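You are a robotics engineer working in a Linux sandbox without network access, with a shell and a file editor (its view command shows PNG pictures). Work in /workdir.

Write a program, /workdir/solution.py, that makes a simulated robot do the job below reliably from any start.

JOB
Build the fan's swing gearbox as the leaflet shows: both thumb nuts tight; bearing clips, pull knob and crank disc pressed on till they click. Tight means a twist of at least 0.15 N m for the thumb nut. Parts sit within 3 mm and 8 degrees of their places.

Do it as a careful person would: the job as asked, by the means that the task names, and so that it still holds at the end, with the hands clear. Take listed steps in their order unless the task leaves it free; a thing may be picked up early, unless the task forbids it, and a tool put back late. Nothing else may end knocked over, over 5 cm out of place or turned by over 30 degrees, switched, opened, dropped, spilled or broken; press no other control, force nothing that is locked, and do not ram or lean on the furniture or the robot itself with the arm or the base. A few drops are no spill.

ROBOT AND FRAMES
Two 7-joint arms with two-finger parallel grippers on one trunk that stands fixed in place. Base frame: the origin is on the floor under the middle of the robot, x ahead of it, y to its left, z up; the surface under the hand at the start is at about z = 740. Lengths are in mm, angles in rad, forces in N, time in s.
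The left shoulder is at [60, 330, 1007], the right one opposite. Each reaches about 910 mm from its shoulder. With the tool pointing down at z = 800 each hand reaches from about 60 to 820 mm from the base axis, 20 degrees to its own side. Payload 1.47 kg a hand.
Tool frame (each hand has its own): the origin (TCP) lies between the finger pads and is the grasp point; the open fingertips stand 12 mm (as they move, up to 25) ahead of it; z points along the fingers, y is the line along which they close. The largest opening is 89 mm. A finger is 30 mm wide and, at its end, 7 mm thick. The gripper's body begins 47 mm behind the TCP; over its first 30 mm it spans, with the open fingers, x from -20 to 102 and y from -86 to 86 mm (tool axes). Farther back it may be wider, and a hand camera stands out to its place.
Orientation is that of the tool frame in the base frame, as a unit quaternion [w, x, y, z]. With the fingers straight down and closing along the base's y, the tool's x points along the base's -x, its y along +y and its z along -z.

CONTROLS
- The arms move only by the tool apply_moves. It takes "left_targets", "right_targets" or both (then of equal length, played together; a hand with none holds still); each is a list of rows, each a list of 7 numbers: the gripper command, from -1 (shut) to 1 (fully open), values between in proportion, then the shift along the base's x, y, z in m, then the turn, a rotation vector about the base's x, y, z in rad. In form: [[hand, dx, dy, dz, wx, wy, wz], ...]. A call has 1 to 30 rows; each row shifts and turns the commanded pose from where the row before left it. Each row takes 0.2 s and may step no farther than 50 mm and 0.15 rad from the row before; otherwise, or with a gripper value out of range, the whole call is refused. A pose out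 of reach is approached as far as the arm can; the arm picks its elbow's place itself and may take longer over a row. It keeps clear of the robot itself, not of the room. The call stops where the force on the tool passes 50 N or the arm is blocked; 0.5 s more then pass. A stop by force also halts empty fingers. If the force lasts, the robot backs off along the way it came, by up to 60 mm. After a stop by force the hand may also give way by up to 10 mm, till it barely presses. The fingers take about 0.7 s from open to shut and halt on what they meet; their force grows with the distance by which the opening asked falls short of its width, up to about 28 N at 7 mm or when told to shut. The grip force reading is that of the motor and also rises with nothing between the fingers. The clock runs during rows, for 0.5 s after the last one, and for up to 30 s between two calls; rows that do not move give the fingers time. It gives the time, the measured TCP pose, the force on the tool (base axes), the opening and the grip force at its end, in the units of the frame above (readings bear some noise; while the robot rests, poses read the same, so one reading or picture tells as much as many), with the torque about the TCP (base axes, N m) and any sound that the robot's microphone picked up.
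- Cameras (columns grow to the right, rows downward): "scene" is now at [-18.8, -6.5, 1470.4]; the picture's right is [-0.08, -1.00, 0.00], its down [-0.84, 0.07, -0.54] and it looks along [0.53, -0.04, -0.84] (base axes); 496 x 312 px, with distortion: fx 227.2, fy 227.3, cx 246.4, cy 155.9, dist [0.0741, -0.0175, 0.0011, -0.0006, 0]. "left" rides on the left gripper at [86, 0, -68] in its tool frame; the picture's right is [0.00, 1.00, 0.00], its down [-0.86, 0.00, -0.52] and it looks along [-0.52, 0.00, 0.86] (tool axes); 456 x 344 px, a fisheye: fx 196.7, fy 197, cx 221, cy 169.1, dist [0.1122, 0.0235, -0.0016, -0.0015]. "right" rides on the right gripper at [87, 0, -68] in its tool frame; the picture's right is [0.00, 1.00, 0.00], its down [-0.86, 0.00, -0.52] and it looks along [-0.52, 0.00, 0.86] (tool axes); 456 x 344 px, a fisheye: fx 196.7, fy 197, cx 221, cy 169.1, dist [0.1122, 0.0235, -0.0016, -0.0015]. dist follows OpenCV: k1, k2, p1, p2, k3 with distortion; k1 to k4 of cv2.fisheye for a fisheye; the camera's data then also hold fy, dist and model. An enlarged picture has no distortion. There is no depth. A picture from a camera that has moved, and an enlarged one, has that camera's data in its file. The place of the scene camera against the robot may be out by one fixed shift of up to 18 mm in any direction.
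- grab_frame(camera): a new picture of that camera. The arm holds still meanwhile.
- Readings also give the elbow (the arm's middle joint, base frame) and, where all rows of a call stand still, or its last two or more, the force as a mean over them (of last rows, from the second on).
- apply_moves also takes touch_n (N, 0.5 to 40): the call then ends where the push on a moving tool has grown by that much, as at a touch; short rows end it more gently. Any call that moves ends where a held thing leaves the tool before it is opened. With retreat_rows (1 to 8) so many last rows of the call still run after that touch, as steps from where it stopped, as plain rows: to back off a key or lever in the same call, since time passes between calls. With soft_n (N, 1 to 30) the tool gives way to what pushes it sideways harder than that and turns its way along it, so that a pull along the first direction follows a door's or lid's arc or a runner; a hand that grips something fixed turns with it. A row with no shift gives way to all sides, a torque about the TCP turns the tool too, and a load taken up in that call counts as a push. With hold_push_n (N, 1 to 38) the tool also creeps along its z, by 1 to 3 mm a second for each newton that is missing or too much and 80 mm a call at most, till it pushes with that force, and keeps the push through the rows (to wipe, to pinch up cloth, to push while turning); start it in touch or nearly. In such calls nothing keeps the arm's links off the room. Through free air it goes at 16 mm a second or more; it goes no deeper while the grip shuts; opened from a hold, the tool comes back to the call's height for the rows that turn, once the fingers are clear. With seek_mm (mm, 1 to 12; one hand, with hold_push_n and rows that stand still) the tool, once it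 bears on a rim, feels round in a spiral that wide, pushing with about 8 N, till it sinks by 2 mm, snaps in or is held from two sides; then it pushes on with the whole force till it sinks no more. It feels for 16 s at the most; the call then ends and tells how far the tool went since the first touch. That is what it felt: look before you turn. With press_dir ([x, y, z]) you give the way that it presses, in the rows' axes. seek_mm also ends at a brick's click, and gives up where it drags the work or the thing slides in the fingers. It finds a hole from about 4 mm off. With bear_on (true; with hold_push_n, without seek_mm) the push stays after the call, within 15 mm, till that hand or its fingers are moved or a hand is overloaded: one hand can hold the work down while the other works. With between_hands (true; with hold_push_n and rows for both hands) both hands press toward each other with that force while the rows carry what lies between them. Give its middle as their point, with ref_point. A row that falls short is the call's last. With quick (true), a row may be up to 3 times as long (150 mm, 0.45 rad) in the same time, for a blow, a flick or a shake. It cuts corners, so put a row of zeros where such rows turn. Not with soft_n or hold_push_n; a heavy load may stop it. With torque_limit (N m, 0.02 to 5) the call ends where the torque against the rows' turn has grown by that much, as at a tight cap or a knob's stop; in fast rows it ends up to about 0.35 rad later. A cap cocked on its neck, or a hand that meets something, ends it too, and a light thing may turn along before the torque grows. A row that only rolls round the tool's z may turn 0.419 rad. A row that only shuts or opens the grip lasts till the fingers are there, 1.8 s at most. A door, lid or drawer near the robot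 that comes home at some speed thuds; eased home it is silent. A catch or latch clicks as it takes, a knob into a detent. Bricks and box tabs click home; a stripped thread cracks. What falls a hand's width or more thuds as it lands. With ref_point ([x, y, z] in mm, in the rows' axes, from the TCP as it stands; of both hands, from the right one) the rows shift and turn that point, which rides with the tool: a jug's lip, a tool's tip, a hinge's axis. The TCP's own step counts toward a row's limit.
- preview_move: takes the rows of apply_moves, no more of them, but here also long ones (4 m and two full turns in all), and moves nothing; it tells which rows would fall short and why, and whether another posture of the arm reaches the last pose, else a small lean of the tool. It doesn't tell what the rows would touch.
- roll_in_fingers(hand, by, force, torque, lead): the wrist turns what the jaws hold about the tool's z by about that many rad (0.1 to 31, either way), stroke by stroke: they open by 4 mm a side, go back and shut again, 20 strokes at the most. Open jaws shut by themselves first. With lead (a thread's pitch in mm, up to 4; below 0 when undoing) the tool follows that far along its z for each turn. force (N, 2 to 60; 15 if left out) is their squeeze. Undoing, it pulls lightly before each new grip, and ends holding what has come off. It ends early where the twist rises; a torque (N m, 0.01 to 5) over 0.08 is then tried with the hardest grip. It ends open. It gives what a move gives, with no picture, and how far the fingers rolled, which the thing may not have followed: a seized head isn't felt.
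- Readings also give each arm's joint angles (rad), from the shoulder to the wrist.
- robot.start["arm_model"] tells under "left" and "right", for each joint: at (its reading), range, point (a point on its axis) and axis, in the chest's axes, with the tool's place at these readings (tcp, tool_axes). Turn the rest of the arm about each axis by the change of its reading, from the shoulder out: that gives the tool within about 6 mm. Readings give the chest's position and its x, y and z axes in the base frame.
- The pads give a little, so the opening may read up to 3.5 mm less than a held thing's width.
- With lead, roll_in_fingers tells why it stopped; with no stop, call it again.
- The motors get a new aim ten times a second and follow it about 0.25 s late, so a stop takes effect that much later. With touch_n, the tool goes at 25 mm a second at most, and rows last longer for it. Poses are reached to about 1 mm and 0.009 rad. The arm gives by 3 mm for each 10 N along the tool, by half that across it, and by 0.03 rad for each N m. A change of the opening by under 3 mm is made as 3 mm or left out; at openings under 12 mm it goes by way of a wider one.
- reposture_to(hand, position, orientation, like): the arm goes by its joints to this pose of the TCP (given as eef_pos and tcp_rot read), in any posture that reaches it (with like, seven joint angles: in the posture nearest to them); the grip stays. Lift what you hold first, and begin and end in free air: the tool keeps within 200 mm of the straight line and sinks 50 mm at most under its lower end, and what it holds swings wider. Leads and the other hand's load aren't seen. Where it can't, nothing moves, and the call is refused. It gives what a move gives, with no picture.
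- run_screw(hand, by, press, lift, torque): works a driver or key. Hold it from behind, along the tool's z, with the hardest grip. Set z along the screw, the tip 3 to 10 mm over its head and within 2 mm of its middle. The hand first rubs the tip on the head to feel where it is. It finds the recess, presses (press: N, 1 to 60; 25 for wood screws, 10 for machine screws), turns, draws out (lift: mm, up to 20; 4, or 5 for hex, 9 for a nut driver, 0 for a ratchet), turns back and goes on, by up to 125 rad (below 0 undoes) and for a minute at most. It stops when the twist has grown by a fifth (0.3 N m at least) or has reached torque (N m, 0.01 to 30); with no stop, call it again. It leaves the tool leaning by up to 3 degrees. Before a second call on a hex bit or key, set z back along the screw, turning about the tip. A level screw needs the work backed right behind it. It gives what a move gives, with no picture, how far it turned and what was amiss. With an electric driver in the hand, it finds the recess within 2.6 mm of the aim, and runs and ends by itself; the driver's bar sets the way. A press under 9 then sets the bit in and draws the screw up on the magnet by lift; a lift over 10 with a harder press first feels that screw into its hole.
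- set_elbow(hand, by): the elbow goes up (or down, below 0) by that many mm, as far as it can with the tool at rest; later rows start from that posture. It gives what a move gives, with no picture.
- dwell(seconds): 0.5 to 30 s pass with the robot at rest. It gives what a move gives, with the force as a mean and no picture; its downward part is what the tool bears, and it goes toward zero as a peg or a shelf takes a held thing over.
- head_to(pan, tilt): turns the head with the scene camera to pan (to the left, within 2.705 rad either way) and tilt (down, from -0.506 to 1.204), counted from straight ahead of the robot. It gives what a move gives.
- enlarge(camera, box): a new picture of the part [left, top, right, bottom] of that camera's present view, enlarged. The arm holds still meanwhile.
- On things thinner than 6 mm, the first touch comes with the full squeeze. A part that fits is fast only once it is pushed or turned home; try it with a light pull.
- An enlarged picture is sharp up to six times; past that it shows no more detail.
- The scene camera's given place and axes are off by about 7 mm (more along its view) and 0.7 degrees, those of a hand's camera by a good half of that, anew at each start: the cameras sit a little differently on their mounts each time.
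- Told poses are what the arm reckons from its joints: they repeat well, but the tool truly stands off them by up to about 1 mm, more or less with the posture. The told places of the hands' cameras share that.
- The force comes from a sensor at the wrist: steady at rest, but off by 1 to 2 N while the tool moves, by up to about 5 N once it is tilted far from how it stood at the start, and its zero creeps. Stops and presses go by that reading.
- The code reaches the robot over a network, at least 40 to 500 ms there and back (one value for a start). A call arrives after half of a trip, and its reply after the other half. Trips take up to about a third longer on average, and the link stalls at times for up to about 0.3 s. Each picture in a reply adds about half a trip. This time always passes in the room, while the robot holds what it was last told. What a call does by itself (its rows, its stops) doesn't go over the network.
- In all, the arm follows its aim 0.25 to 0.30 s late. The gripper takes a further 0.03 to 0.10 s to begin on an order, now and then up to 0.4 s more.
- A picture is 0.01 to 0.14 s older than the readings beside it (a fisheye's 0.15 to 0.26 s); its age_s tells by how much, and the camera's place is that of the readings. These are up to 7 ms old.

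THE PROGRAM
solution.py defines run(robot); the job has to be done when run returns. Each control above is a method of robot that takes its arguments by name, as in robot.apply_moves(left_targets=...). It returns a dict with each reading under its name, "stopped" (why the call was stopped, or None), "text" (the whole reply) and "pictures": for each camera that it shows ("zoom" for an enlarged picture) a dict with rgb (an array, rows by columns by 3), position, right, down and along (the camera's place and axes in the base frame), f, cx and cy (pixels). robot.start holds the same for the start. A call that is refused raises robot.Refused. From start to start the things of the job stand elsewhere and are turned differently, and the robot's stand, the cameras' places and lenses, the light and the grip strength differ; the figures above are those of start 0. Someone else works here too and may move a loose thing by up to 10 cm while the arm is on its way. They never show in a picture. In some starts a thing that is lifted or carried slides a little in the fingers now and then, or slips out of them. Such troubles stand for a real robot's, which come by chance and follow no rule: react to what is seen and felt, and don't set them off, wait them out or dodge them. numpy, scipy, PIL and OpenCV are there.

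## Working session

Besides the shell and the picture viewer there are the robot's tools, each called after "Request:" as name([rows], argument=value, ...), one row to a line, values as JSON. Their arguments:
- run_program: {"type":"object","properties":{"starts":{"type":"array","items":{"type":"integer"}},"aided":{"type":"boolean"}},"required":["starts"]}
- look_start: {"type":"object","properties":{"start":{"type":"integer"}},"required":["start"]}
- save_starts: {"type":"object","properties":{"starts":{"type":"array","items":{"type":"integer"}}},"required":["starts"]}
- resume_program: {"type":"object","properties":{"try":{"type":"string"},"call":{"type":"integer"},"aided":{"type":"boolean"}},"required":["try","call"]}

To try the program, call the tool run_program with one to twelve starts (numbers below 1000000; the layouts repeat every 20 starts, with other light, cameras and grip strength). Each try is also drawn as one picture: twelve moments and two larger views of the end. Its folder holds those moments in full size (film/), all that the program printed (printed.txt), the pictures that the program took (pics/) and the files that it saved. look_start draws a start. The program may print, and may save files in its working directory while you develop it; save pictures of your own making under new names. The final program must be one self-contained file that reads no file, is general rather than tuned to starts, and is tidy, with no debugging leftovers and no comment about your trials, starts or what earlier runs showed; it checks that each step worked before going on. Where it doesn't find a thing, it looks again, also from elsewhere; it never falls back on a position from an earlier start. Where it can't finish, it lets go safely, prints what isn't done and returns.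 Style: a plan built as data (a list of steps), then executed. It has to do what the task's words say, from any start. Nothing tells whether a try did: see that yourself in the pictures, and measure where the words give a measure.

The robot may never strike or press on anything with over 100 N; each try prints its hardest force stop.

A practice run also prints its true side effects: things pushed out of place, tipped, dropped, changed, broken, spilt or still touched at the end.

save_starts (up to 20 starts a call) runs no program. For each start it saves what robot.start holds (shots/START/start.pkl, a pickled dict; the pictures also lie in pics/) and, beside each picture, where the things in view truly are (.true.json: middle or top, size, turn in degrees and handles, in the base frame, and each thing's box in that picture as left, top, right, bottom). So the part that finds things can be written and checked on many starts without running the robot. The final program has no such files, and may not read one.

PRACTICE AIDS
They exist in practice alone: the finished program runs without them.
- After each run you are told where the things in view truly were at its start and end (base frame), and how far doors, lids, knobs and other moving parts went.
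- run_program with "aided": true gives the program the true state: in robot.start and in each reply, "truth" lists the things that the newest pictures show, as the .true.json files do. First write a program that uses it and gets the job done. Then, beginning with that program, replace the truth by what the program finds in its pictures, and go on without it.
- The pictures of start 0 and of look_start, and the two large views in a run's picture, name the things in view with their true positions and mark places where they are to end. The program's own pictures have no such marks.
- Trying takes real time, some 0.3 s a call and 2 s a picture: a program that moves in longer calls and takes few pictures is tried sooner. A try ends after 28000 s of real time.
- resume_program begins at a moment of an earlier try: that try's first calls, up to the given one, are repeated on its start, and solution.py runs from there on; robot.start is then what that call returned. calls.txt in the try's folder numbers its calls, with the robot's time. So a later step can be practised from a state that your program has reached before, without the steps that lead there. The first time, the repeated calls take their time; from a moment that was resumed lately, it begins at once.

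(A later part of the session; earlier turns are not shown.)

```bash
cd /workdir && cat src/b_kin.py src/c_shape.py
```

```text
# ---------------------------------------------------------------- the arms' kinematics
# Written for the right arm; the left one is its mirror image.

SHOULDER = np.array([60.0, -330.0, 1007.0])
UPPER_ARM = np.array([52.5, 0.0, 293.0])
FOREARM = np.array([-77.5, 0.0, 342.5])
WRIST_TO_TOOL = np.array([-76.0, 0.0, 247.0])
JOINT_RANGE = np.array([[-3.054, 3.054], [-2.024, 2.059], [-3.054, 3.054], [0.55, 3.159],
                        [-3.054, 3.054], [-1.658, 3.106], [-3.054, 3.054]])
MIRROR = {"right": np.eye(4), "left": np.diag([1.0, -1.0, 1.0, 1.0])}


def about(axis, angles):
    """One rotation matrix for each angle, about axis 1 (y) or 2 (z)."""
    a, b = (axis + 1) % 3, (axis + 2) % 3
    out = np.zeros((len(angles), 3, 3))
    out[:, axis, axis] = 1
    out[:, a, a] = out[:, b, b] = np.cos(angles)
    out[:, b, a] = np.sin(angles)
    out[:, a, b] = -np.sin(angles)
    return out


def links(side, joints):
    """The elbows, wrists and tool poses for rows of joint angles."""
    q = np.atleast_2d(joints).T
    upper = about(2, q[0]) @ about(1, q[1]) @ about(2, q[2])
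    fore = upper @ about(1, q[3])
    hand = fore @ about(2, q[4]) @ about(1, q[5])
    elbow = SHOULDER + upper @ UPPER_ARM
    wrist = elbow + fore @ FOREARM
    tool = np.tile(np.eye(4), (q.shape[1], 1, 1))
    tool[:, :3, :3] = hand @ about(2, q[6] + np.pi)
    tool[:, :3, 3] = wrist + hand @ WRIST_TO_TOOL
    mirror = MIRROR[side]
    return carry(mirror, elbow), carry(mirror, wrist), mirror @ tool @ mirror


def best_posture(side, pose, near=None):
    """The easiest joint angles for a tool pose and their strain, or (None, inf) out of reach."""
    pose = MIRROR[side] @ pose @ MIRROR[side]
    q7 = np.tile(np.linspace(-2.95, 2.95, 500), 2)
    flipped = np.arange(1000) >= 500
    hand = pose[:3, :3] @ about(2, np.pi - q7)
    reach = pose[:3, 3] - hand @ WRIST_TO_TOOL - SHOULDER
    a, b = norm(UPPER_ARM), norm(FOREARM)
    bend = (norm(reach) ** 2 - a * a - b * b) / (2 * a * b)
    q4 = np.arccos(np.clip(bend, -1, 1)) + angle_between(UPPER_ARM, FOREARM)
    back4 = -(about(1, -q4) @ UPPER_ARM + FOREARM)
    back6 = -np.einsum("nij,ni->nj", hand, reach)
    sine = -back6[:, 1] / back4[:, 0]
    q5 = np.arcsin(np.clip(sine, -1, 1))
    q5 = wrap(np.where(flipped, np.pi - q5, q5))
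    q6 = wrap(np.arctan2(np.cos(q5) * back4[:, 0], back4[:, 2]) - np.arctan2(back6[:, 0], back6[:, 2]))
    upper = hand @ about(1, -q6) @ about(2, -q5) @ about(1, -q4)
    q = np.c_[np.arctan2(upper[:, 1, 2], upper[:, 0, 2]), np.arccos(np.clip(upper[:, 2, 2], -1, 1)),
              np.arctan2(upper[:, 2, 1], -upper[:, 2, 0]), q4, q5, q6, q7]
    elbow = upper @ UPPER_ARM
    outward = unit(np.cross(reach, Z))
    swivel = np.arctan2((elbow * outward).sum(1), (elbow * np.cross(outward, unit(reach))).sum(1))
    slack = np.minimum(q - JOINT_RANGE[:, 0], JOINT_RANGE[:, 1] - q)
    strain = (2 * (swivel - 0.4) ** 2 + 0.1 * q5 ** 2 + np.minimum(q6 - 0.2, 0) ** 2
              + 8 * np.square(np.maximum(0.45 - slack, 0)).sum(1))
    valid = ((np.abs(bend) < 1) & (np.abs(sine) < 1) & (slack.min(1) > 0.08)
             & (swivel > -0.3) & (swivel < 1.3) & (np.abs(q5) < 2.3))
    if not valid.any():
        return None, np.inf
    change = 0 if near is None else 0.03 * np.square(q - near).sum(1)
    best = np.argmin(np.where(valid, strain + change, np.inf))
    return q[best], strain[best]


# ---------------------------------------------------------------- solid shapes

class Lathe:
    """A solid of revolution about its z axis; outer and bore are lists of (z, radius)."""

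    def __init__(self, outer, bore=(), pose=np.eye(4), samples=48):
        self.outer = np.array(outer, float)
        self.bore = np.array(bore, float).reshape(-1, 2)
        self.pose = pose
        angles = np.arange(samples) * 2 * np.pi / samples
        self.ring = np.c_[np.cos(angles), np.sin(angles), 0 * angles]

    def distance(self, points):
        """Roughly the signed distance of points from the surface."""
        radius, z = np.hypot(points[..., 0], points[..., 1]), points[..., 2]
        nearest = np.inf
        for (z0, r0), (z1, r1) in zip(self.outer, self.outer[1:]):
            if z1 > z0:
                wall = r0 + (r1 - r0) * np.clip((z - z0) / (z1 - z0), 0, 1)
                nearest = np.minimum(nearest, corner_distance(radius - wall, np.maximum(z0 - z, z - z1)))
        if len(self.bore):
            nearest = np.maximum(nearest, np.interp(z, *self.bore.T, left=-9, right=-9) - radius)
        return nearest

    def edges(self, eye):
        """Points and directions of the rims, and of the outline as seen from the eye."""
        rims = np.r_[self.outer, self.bore]
        points = [self.ring * r + Z * z for z, r in rims]
        tangents = [self.ring[:, [1, 0, 2]] * [-1, 1, 0]] * len(rims)
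        for (z0, r0), (z1, r1) in zip(self.outer, self.outer[1:]):
            if z1 - z0 < 2.2:
                continue
            along = np.linspace(0, 1, 3 + int((z1 - z0) / 1.43))[1:-1, None]
            cosine = (r0 + (r1 - r0) * (eye[2] - z0) / (z1 - z0)) / (norm(eye[:2]) + 1e-9)
            for sign in (-1, 1) if abs(cosine) < 1 else ():
                angle = heading(eye) + sign * np.arccos(cosine)
                out = np.array([np.cos(angle), np.sin(angle), 0])
                line = out * (r1 - r0) + Z * (z1 - z0)
                points.append(out * r0 + Z * z0 + along * line)
                tangents.append(unit(line) + 0 * along)
        return np.vstack(points), np.vstack(tangents)

    def hulls(self):
        rims = [self.ring[::2] * r + Z * z for z, r in self.outer]
        return [np.r_[a, b] for a, b in zip(rims, rims[1:]) if b[0, 2] > a[0, 2]]


class Slab:
    """A box between the given x, y and z limits, whose edges along z may be rounded."""

    def __init__(self, xs, ys, zs, corner=0.0, pose=np.eye(4), samples=8):
        limits = np.array([xs, ys, zs], float)
        self.middle = limits.mean(1)
        self.half = np.ptp(limits, axis=1) / 2
        self.corner = corner
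        self.pose = pose
        self.along = np.linspace(-1, 1, samples + 2)[1:-1, None]
        self.quadrants = np.array([[1, 1, 0], [-1, 1, 0], [-1, -1, 0], [1, -1, 0]])
        self.centres = self.middle + self.quadrants * (self.half - corner)
        points, tangents = [], []
        for k, (a, b) in enumerate(zip(np.roll(self.centres, 1, 0), self.centres)):
            angles = (k + np.array([0, 0.25, 0.5, 0.75])) * np.pi / 2
            out = np.c_[np.cos(angles), np.sin(angles), 0 * angles]
            way = out[:, [1, 0, 2]] * [-1, 1, 0]
            arc = slice(1, 4 if corner else 1)
            points += [(a + b + self.along * (b - a)) / 2 + corner * out[0], b + corner * out[arc]]
            tangents += [way[0] + 0 * self.along, way[arc]]
        rise = Z * self.half[2]
        self.rims = np.vstack([np.vstack(points) - rise, np.vstack(points) + rise])
        self.rim_tangents = np.vstack(tangents * 2)

    def distance(self, points):
        q = np.abs(points - self.middle) - self.half
        side = corner_distance(q[..., 0] + self.corner, q[..., 1] + self.corner) - self.corner
        return corner_distance(side, q[..., 2])

    def edges(self, eye):
        feet = []
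        for centre, quadrant in zip(self.centres, self.quadrants):
            across = unit(np.array([centre[1] - eye[1], eye[0] - centre[0], 0]))
            if not self.corner or np.prod((across * quadrant)[:2]) >= 0:
                feet.append(centre + self.corner * np.abs(across) * quadrant)
        lines = [foot + self.along * Z * self.half[2] for foot in feet]
        return np.vstack([self.rims] + lines), np.vstack([self.rim_tangents] + [Z + 0 * line for line in lines])

    def hulls(self):
        rise = Z * self.half[2]
        return [np.r_[self.rims, self.centres - rise, self.centres + rise]]


def corner_distance(a, b):
    """The signed distance from a solid bounded by two square faces, from those to the faces."""
    return np.hypot(np.maximum(a, 0), np.maximum(b, 0)) + np.minimum(np.maximum(a, b), 0)


class Shape:
    """A union of solids."""

    RAY_STEPS = np.r_[np.arange(0.4, 4, 0.6), np.arange(4, 50, 1.7)]

    def __init__(self, *solids):
        self.solids = solids
        self.hulls = [carry(s.pose, hull) for s in solids for hull in s.hulls()]
        self.points = np.vstack(self.hulls)
        self.middle = (self.points.min(0) + self.points.max(0)) / 2
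        self.reach = norm(self.points - self.middle).max()
        self.bounds = []
        for solid in solids:
            points = carry(solid.pose, np.vstack(solid.hulls()))
            self.bounds.append(((points.min(0) + points.max(0)) / 2, np.ptp(points, axis=0) / 2))

    def distance(self, points, limit):
        """The signed distance of points from the shape, counted no further than the limit."""
        nearest = np.full(points.shape[:-1], float(limit))
        for solid, (middle, half) in zip(self.solids, self.bounds):
            near = (np.abs(points - middle) < half + limit).all(-1)
            if near.any():
                nearest[near] = np.minimum(nearest[near], solid.distance(carry(inverse(solid.pose), points[near])))
        return nearest

    def edges(self, eye):
        found = [(s.pose, *s.edges(carry(inverse(s.pose), eye))) for s in self.solids]
        return (np.vstack([carry(pose, points) for pose, points, _ in found]),
                np.vstack([tangents @ pose[:3, :3].T for pose, _, tangents in found]))

    def hides(self, points, eye):
        """Which of the points the shape hides from the eye."""
        rays = unit(eye - points)
        entry = np.maximum(((self.middle - points) * rays).sum(1) - min(self.reach, 25), 0)
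        entry[norm(points - self.middle) < self.reach + 1] = 0
        probes = points[:, None] + rays[:, None] * (entry[:, None] + self.RAY_STEPS)[..., None]
        return (self.distance(probes, 0) < -0.06).any(1)
```

```bash
cd /workdir && cat dev/x0.py dev/mont.py dev/fit0.py dev/meas.py
```

```text
import numpy as np, time, pickle
from scipy.spatial.transform import Rotation as Rot
def qR(q): return Rot.from_quat([q[1],q[2],q[3],q[0]]).as_matrix()
def Rz(a): return Rot.from_rotvec([0,0,a]).as_matrix()
def Ry(a): return Rot.from_rotvec([0,a,0]).as_matrix()
def Rx(a): return Rot.from_rotvec([a,0,0]).as_matrix()
DOWN=np.diag([-1.,1,-1])
def ori(yaw,tilt=0): return Rz(np.radians(yaw))@DOWN@Ry(np.radians(tilt))
class B:
    def __init__(s,robot):
        s.r=robot; s.last=robot.start; s.g={h:robot.start[h+'_opening']/44.4-1 for h in ('left','right')}; s.log=[]
    def pose(s,h): return np.array(s.last[h+'_eef_pos']),qR(s.last[h+'_tcp_rot'])
    def call(s,name,**k):
        t=time.time(); r=getattr(s.r,name)(**k); r['dt']=time.time()-t
        if 'left_eef_pos' in r: s.last=r
        return r
    def go(s,h,p=None,R=None,op=None,step=45,astep=0.14,hold=0,**k):
        p0,R0=s.pose(h)
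        d=np.zeros(3) if p is None else np.array(p)-p0
        w=np.zeros(3) if R is None else Rot.from_matrix(R@R0.T).as_rotvec()
        if op is not None: s.g[h]=op/44.4-1
        g=float(np.clip(s.g[h],-1,1))
        n=int(max(1,np.ceil(np.linalg.norm(d)/step),np.ceil(np.linalg.norm(w)/astep)))
        rows=[[g,*map(float,d/n/1000),*map(float,w/n)]]*n+[[g,0,0,0,0,0,0]]*hold
        for i in range(0,len(rows),30):
            r=s.call('apply_moves',**{h+'_targets':rows[i:i+30]},**k)
            if r['stopped']: print('STOP',r['stopped']); break
        return r
    def zoom(s,h,P,z=4,tag=''):
        p,R=s.pose(h); c=s.r.start['pictures'][h]
        p0,R0=np.array(s.r.start[h+'_eef_pos']),qR(s.r.start[h+'_tcp_rot'])
        C=R@R0.T@np.array([c['right'],c['down'],c['along']]).T; o=p+R@R0.T@(c['position']-p0)
        v=C.T@(np.array(P)-o); r=np.hypot(v[0],v[1]); th=np.arctan2(r,v[2]); k=c['dist']
        td=th*(1+k[0]*th**2+k[1]*th**4+k[2]*th**6+k[3]*th**8)
        u=c['cx']+c['f']*td*v[0]/r; w=c['cy']+c['fy']*td*v[1]/r
        u=np.clip(u,228/z+.01,456-228/z-.01) if z>1 else 228; w=np.clip(w,172/z+.01,344-172/z-.01) if z>1 else 172
        r=s.call('enlarge',camera=h,box=[float(x) for x in (u-228/z,w-172/z,u+228/z,w+172/z)])
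        s.log.append(dict(tag=tag,hand=h,pic=r['pictures']['zoom'],p=p,R=R,truth=r.get('truth'),opening=s.last[h+'_opening']))
        return r
    def save(s): pickle.dump(s.log,open('log.pkl','wb'))
def extra(r): return [l for l in r['text'].split('\n') if not l.startswith(('left_','right_','chest','head','time','right joints','left joints'))]
def rp(b,h,p,R):
    T=shift(p); T[:3,:3]=R; q,s=best_posture(h,T,np.array(b.last[h+'_joint angles'])); x,y,z,w=Rot.from_matrix(R).as_quat()
    return b.call('reposture_to',hand=h,position=[float(v) for v in p],orientation=[w,x,y,z],like=[float(v) for v in q])
def tipz(o): return np.sqrt(55**2-(o/2-8.93)**2)-30.04
import sys,pickle,numpy as np,cv2
def mont(ims,out,cols=4,tags=None,scale=1):
    ims=[cv2.resize(i,None,fx=scale,fy=scale,interpolation=cv2.INTER_CUBIC if scale>1 else cv2.INTER_AREA) if scale!=1 else i for i in ims]
    h=max(i.shape[0] for i in ims); w=max(i.shape[1] for i in ims); rows=-(-len(ims)//cols)
    W=np.zeros((rows*h,cols*w,3),np.uint8)
    for k,i in enumerate(ims):
        y,x=(k//cols)*h,(k%cols)*w; W[y:y+i.shape[0],x:x+i.shape[1]]=i
        if tags: cv2.putText(W,str(tags[k]),(x+3,y+14),0,0.5,(255,255,0),1,cv2.LINE_AA)
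    cv2.imwrite(out,W[...,::-1])
if __name__=='__main__':
    L=pickle.load(open(sys.argv[1],'rb')); idx=eval(sys.argv[2]); cols=int(sys.argv[3]); sc=float(sys.argv[4]) if len(sys.argv)>4 else 1
    idx=[i for i in idx if i<len(L)]
    mont([L[i]['pic']['rgb'] for i in idx],'/workdir/pics/m.png',cols,[f"{i} {L[i]['tag']}" for i in idx],sc)
import numpy as np, cv2, pickle, sys
from scipy.spatial.transform import Rotation as Rot
from scipy.ndimage import gaussian_filter1d
sys.path.insert(0,'/workdir/dev')
from mont import mont
np.set_printoptions(precision=2,suppress=True,linewidth=170)
def rv(w): return Rot.from_rotvec(w).as_matrix()
class Lathe:
    def __init__(s,out,inn=(),at=(0,0),n=40,skip=()): s.o=np.array(out,float); s.i=np.array(inn,float).reshape(-1,2); s.at=np.array([*at,0.]); s.n=n; s.skip=skip
    def inside(s,P,m=0.06):
        Q=P-s.at; r=np.hypot(Q[...,0],Q[...,1]); z=Q[...,2]
        ok=(z>s.o[0,0]+m)&(z<s.o[-1,0]-m)&(r<np.minimum(np.interp(z-m,*s.o.T),np.interp(z+m,*s.o.T))-m)
        if len(s.i): ok&=r>np.interp(z,*s.i.T,left=-1,right=-1)+m
        return ok
    def edges(s,eye):
        P=[];T=[]; a=np.arange(s.n)*2*np.pi/s.n; c,sn=np.cos(a),np.sin(a); e=eye-s.at
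        for k,(z,r) in enumerate(np.r_[s.o,s.i]):
            if k in s.skip: continue
            P.append(np.c_[r*c,r*sn,z+0*c]); T.append(np.c_[-sn,c,0*c])
        d=np.hypot(e[0],e[1]); b=np.arctan2(e[1],e[0]); t=np.linspace(.1,.9,10)[:,None]
        for (z0,r0),(z1,r1) in zip(s.o,s.o[1:]):
            if z1-z0<2.6: continue
            k=(r1-r0)/(z1-z0); q=np.clip((r0+k*(e[2]-z0))/d,-1,1)
            for sg in(-1,1):
                u=b+sg*np.arccos(q); A=np.array([r0*np.cos(u),r0*np.sin(u),z0]); B=np.array([r1*np.cos(u),r1*np.sin(u),z1])
                P.append(A+t*(B-A)); T.append((B-A)/np.linalg.norm(B-A)+0*t)
        return np.vstack(P)+s.at,np.vstack(T)
class Slab:
    def __init__(s,x0,x1,y0,y1,z0,z1,rc=0,wall=0,n=10,levels=(0,1)): s.lo=np.array([x0,y0,z0],float); s.hi=np.array([x1,y1,z1],float); s.rc=rc; s.wall=wall; s.n=n; s.levels=levels
    def inside(s,P,m=0.06):
        c=(s.lo+s.hi)/2; q=np.abs(P-c)-np.abs(s.hi-s.lo)/2; u=q[...,:2]+s.rc
        d=np.linalg.norm(np.maximum(u,0),axis=-1)+np.minimum(u.max(-1),0)-s.rc
        ok=(d<-m)&(q[...,2]<-m)
        return ok&(d>m-s.wall) if s.wall else ok
    def edges(s,eye):
        P=[];T=[]; c=(s.lo+s.hi)/2; h=np.abs(s.hi-s.lo)/2; t=np.linspace(-.9,.9,s.n)
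        for z,ins in [((s.lo[2],s.hi[2])[l],0) for l in s.levels]+([(s.hi[2],s.wall),(s.lo[2],s.wall)] if s.wall else []):
            for sg in(-1,1):
                P.append(np.c_[c[0]+t*(h[0]-s.rc),c[1]+sg*(h[1]-ins)+0*t,z+0*t]); T.append(np.tile([1.,0,0],(s.n,1)))
                P.append(np.c_[c[0]+sg*(h[0]-ins)+0*t,c[1]+t*(h[1]-s.rc),z+0*t]); T.append(np.tile([0.,1,0],(s.n,1)))
        if not s.rc:
            for a in(-1,1):
                for b in(-1,1): P.append(np.c_[c[0]+a*h[0]+0*t,c[1]+b*h[1]+0*t,c[2]+t*h[2]]); T.append(np.tile([0,0,1.],(s.n,1)))
        return np.vstack(P),np.vstack(T)
def edges(shape,eye):
    E=[p.edges(eye) for p in shape]; return np.vstack([e[0] for e in E]),np.vstack([e[1] for e in E])
STEPS=np.r_[np.arange(.3,4,.4),np.arange(4,70,1.2)]
def visible(shape,P,eye):
    d=eye-P; d/=np.linalg.norm(d,axis=1)[:,None]; Q=P[:,None]+d[:,None]*STEPS[:,None]
    return ~np.any([p.inside(Q).any(1) for p in shape],0)
def proj(pic,C,o,P):
    v=(P-o)@C; return v[:,:2]/v[:,2:]*pic['f']+[pic['cx'],pic['cy']]
def prep(pic):
    if 'im' not in pic: pic['im']=cv2.GaussianBlur(np.log(pic['rgb'].astype(np.float32)+25),(0,0),0.8)
    return pic['im']
def search(pic,uv,nrm,L,thr=0.012):
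    im=prep(pic); s=np.arange(-L-1,L+1.01,.5); tg=np.c_[-nrm[:,1],nrm[:,0]]; V=0
    for k in(-2,-1,0,1,2):
        Q=(uv[:,None]+nrm[:,None]*s[:,None]+k*tg[:,None]).astype(np.float32)
        V=V+cv2.remap(im,Q[...,0],Q[...,1],cv2.INTER_CUBIC,borderMode=cv2.BORDER_REPLICATE)/5
    g=np.linalg.norm(V[:,2:]-V[:,:-2],axis=2)/3**.5; s=s[1:-1]
    pk=(g[:,1:-1]>=g[:,:-2])&(g[:,1:-1]>g[:,2:])&(g[:,1:-1]>thr)
    sc=pk*np.sqrt(g[:,1:-1])*np.exp(-(s[1:-1]/L*1.3)**2); j=sc.argmax(1)+1; i=np.arange(len(j))
    a,b,c=g[i,j-1],g[i,j],g[i,j+1]
    return s[j]+.25*(a-c)/np.minimum(a-2*b+c,-1e-9),sc.max(1)>0
def solve(pics,par,sig,scene,Ls=(14,10,7,5,4,3,3,2),out=None,cols=3,scale=1.4,show=None):
    """scene(par,i)->shape,C,o in the shape's frame (optionally a keep function)"""
    keys=[k for k in sig]; p0=dict(par)
    for L in Ls:
        H=np.diag([1/sig[k]**2 for k in keys]); g=H@np.array([p0[k]-par[k] for k in keys]); dbg=[];res=[]
        for i,pic in enumerate(pics):
            sh,C,o,*kp=scene(par,i); P,T=edges(sh,o); uv=proj(pic,C,o,P)
            m=visible(sh,P,o)&(uv>4).all(1)&(uv<np.array(pic['rgb'].shape[1::-1])-5).all(1)&((P-o)@C[:,2]>5)
            if kp: m&=kp[0](P)
            if m.sum()<2: dbg.append((uv[:0],uv[:0],m[:0])); continue
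            t=proj(pic,C,o,P+.05*T)-uv; t/=np.linalg.norm(t,axis=1)[:,None]+1e-12; n=np.c_[t[:,1],-t[:,0]][m]; uv=uv[m]
            d,ok=search(pic,uv,n,L); dbg.append((uv,uv+n*d[:,None],ok)); res.append(np.median(np.abs(d[ok])))
            J=np.zeros((len(uv),len(keys)))
            for a,k in enumerate(keys):
                if '#' in k and int(k.split('#')[1])!=pic.get('grp',i): continue
                e=min(sig[k]*1e-2,1e-3); s2,C2,o2,*_=scene({**par,k:par[k]+e},i); P2=edges(s2,o)[0]
                if len(P2)==len(P): J[:,a]=((proj(pic,C2,o2,P2[m])-uv)*n).sum(1)/e
            w=ok/(1+(d/(L*.25))**2)**1.5; H+=J.T@(J*w[:,None]); g+=J.T@(w*np.where(ok,d,0))
        if keys:
            for k,x in zip(keys,np.linalg.solve(H,g)): par[k]+=x
    print('res',np.array(res))
    if out:
        ims=[]
        for i,(pic,(a,b,ok)) in enumerate(zip(pics,dbg)):
            if show is not None and i not in show: continue
            im=cv2.resize((255*(pic['rgb']/255)**.7).astype(np.uint8),None,fx=scale,fy=scale,interpolation=cv2.INTER_CUBIC)
            for u,v,k in zip(a,b,ok):
                x,y=np.round((u+.5)*scale-.5).astype(int); im[y:y+2,x:x+2]=(0,255,0) if k and np.linalg.norm(u-v)<1 else (255,0,0)
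            ims.append(im)
        mont(ims,out,cols)
    return par
def camof(pic):
    C=np.array([pic['right'],pic['down'],pic['along']]).T; u,_,vt=np.linalg.svd(C); return u@vt,np.array(pic['position'])
def vec(p,n,sfx=''): return np.array([p.get(n+a+sfx,0.) for a in 'xyz'])
def add(par,sig,n,val,s,sfx=''):
    for a,v,t in zip('xyz',val,np.broadcast_to(s,3)):
        par[n+a+sfx]=float(v)
        if t: sig[n+a+sfx]=t
import sys,pickle; sys.path.insert(0,'/workdir/dev')
for f in('a_base','b_kin','c_shape'): exec(open(f'/workdir/src/{f}.py').read())
import fit0
from fit0 import solve,camof,vec,add,rv,proj
from mont import mont
fit0.edges=lambda sh,eye: sh.edges(eye)
fit0.visible=lambda sh,P,eye: ~sh.hides(P,eye)
CAL={'right':((.83,6.08,-.98),(-.35e-3,3.65e-3,-1.15e-3)),'left':((-1.21,-1.31,1.27),(-.6e-3,1.46e-3,9.96e-3))}
def cam(l):
    C,o=camof(l['pic']); c,r=CAL[l['hand']]; return C@rv(r),o+C@np.array(c)
def load(r):
    import glob; return pickle.load(open(glob.glob(f'/workdir/runs/{r}*/log.pkl')[0],'rb'))
def tipz(o): return np.sqrt(55**2-(o/2-8.93)**2)-30.04
```

View /workdir/start0/pics/000_scene.png

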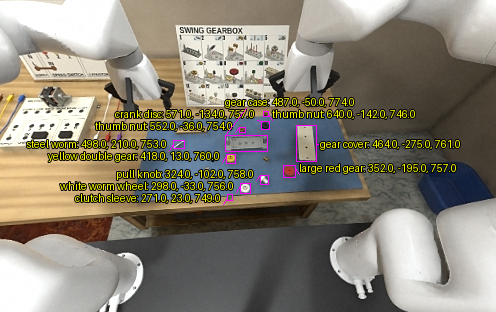

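```bash
cd /workdir && python3 dev/mont.py runs/006_start0/log.pkl "list(range(34,46))" 3 1 && cp pics/m.png pics/m1.png && python3 dev/mont.py runs/006_start0/log.pkl "list(range(46,58))" 3 1 && cp pics/m.png pics/m2.png && python3 dev/mont.py runs/006_start0/log.pkl "list(range(58,73))" 3 1 && cp pics/m.png pics/m3.png; python3 dev/mont.py runs/008_start0/log.pkl "[12,13,14]" 3 1.3; ls shots/0 shots/0/pics; cat shots/0/pics/000_scene.true.json | head -c 5000
```

```text
shots/0:
pics
start.pkl

shots/0/pics:
000_left.json
000_left.png
000_left.true.json
000_right.json
000_right.png
000_right.true.json
000_scene.json
000_scene.png
000_scene.true.json
{"time_s": 0.0, "things": [{"name": "steel worm", "centre": [498.0, 210.0, 753.0], "size": [10.0, 47.0, 10.0], "yaw": -137.0, "tilt": 0, "foot_top_z": [748.0, 758.0], "box": [173, 140, 184, 148]}, {"name": "long steel axle", "centre": [562.0, 209.0, 775.0], "size": [6.0, 6.0, 54.0], "yaw": -90.0, "tilt": 0, "foot_top_z": [748.0, 802.0]}, {"name": "long steel axle", "centre": [562.0, 165.0, 775.0], "size": [6.0, 6.0, 54.0], "yaw": -90.0, "tilt": 0, "foot_top_z": [748.0, 802.0]}, {"name": "white worm wheel", "centre": [298.0, -33.0, 756.0], "size": [31.0, 31.0, 17.0], "yaw": 173.0, "tilt": 0, "foot_top_z": [748.0, 765.0], "box": [240, 183, 250, 193]}, {"name": "yellow double gear", "centre": [418.0, 13.0, 760.0], "size": [33.0, 33.0, 24.0], "yaw": 26.0, "tilt": 0, "foot_top_z": [748.0, 772.0], "box": [226, 154, 235, 163]}, {"name": "gear spacer", "centre": [418.0, 80.0, 756.0], "size": [13.0, 13.0, 17.0], "yaw": -167.0, "tilt": 0, "foot_top_z": [748.0, 765.0]}, {"name": "large red gear", "centre": [352.0, -195.0, 757.0], "size": [39.0, 39.0, 8.0], "yaw": -90.0, "tilt": 0, "foot_top_z": [753.0, 761.0], "box": [283, 165, 295,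 177]}, {"name": "clutch sleeve", "centre": [271.0, 23.0, 749.0], "size": [16.0, 16.0, 9.0], "yaw": -90.0, "tilt": 45, "foot_top_z": [739.0, 758.0], "box": [227, 194, 232, 200]}, {"name": "gear cover", "centre": [464.0, -275.0, 761.0], "size": [160.0, 59.0, 27.0], "yaw": -8.0, "tilt": 0, "foot_top_z": [748.0, 775.0], "box": [296, 125, 316, 161]}, {"name": "bearing clip", "centre": [412.0, -119.0, 752.0], "size": [19.0, 9.0, 12.0], "yaw": -126.0, "tilt": 90, "foot_top_z": [748.0, 757.0]}, {"name": "bearing clip", "centre": [513.0, 323.0, 752.0], "size": [19.0, 9.0, 12.0], "yaw": -143.0, "tilt": 90, "foot_top_z": [748.0, 757.0]}, {"name": "thumb nut", "centre": [640.0, -142.0, 746.0], "size": [22.0, 22.0, 13.0], "yaw": -89.0, "tilt": 0, "foot_top_z": [740.0, 753.0], "box": [263, 111, 268, 116]}, {"name": "thumb nut", "centre": [552.0, -36.0, 754.0], "size": [22.0, 22.0, 13.0], "yaw": 124.0, "tilt": 0, "foot_top_z": [748.0, 761.0], "box": [239, 127, 245, 132]}, {"name": "pull knob", "centre": [324.0, -102.0, 758.0], "size": [21.0, 21.0, 29.0], "yaw": -137.0, "tilt": 90, "foot_top_z": [748.0, 769.0], "box": [260, 175, 268, 184]}, {"name": "crank disc", "centre": [571.0, -134.0, 757.0], "size": [32.0, 32.0, 18.0], "yaw": -93.0, "tilt": 0, "foot_top_z": [748.0, 766.0], "box": [261, 121, 269, 129]}, {"name": "gear case", "centre": [487.0, -50.0, 774.0], "size": [160.0, 59.0, 53.0], "yaw": -90.0, "tilt": 0, "foot_top_z": [748.0, 801.0], "box": [225, 135, 267, 151]}]}
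```

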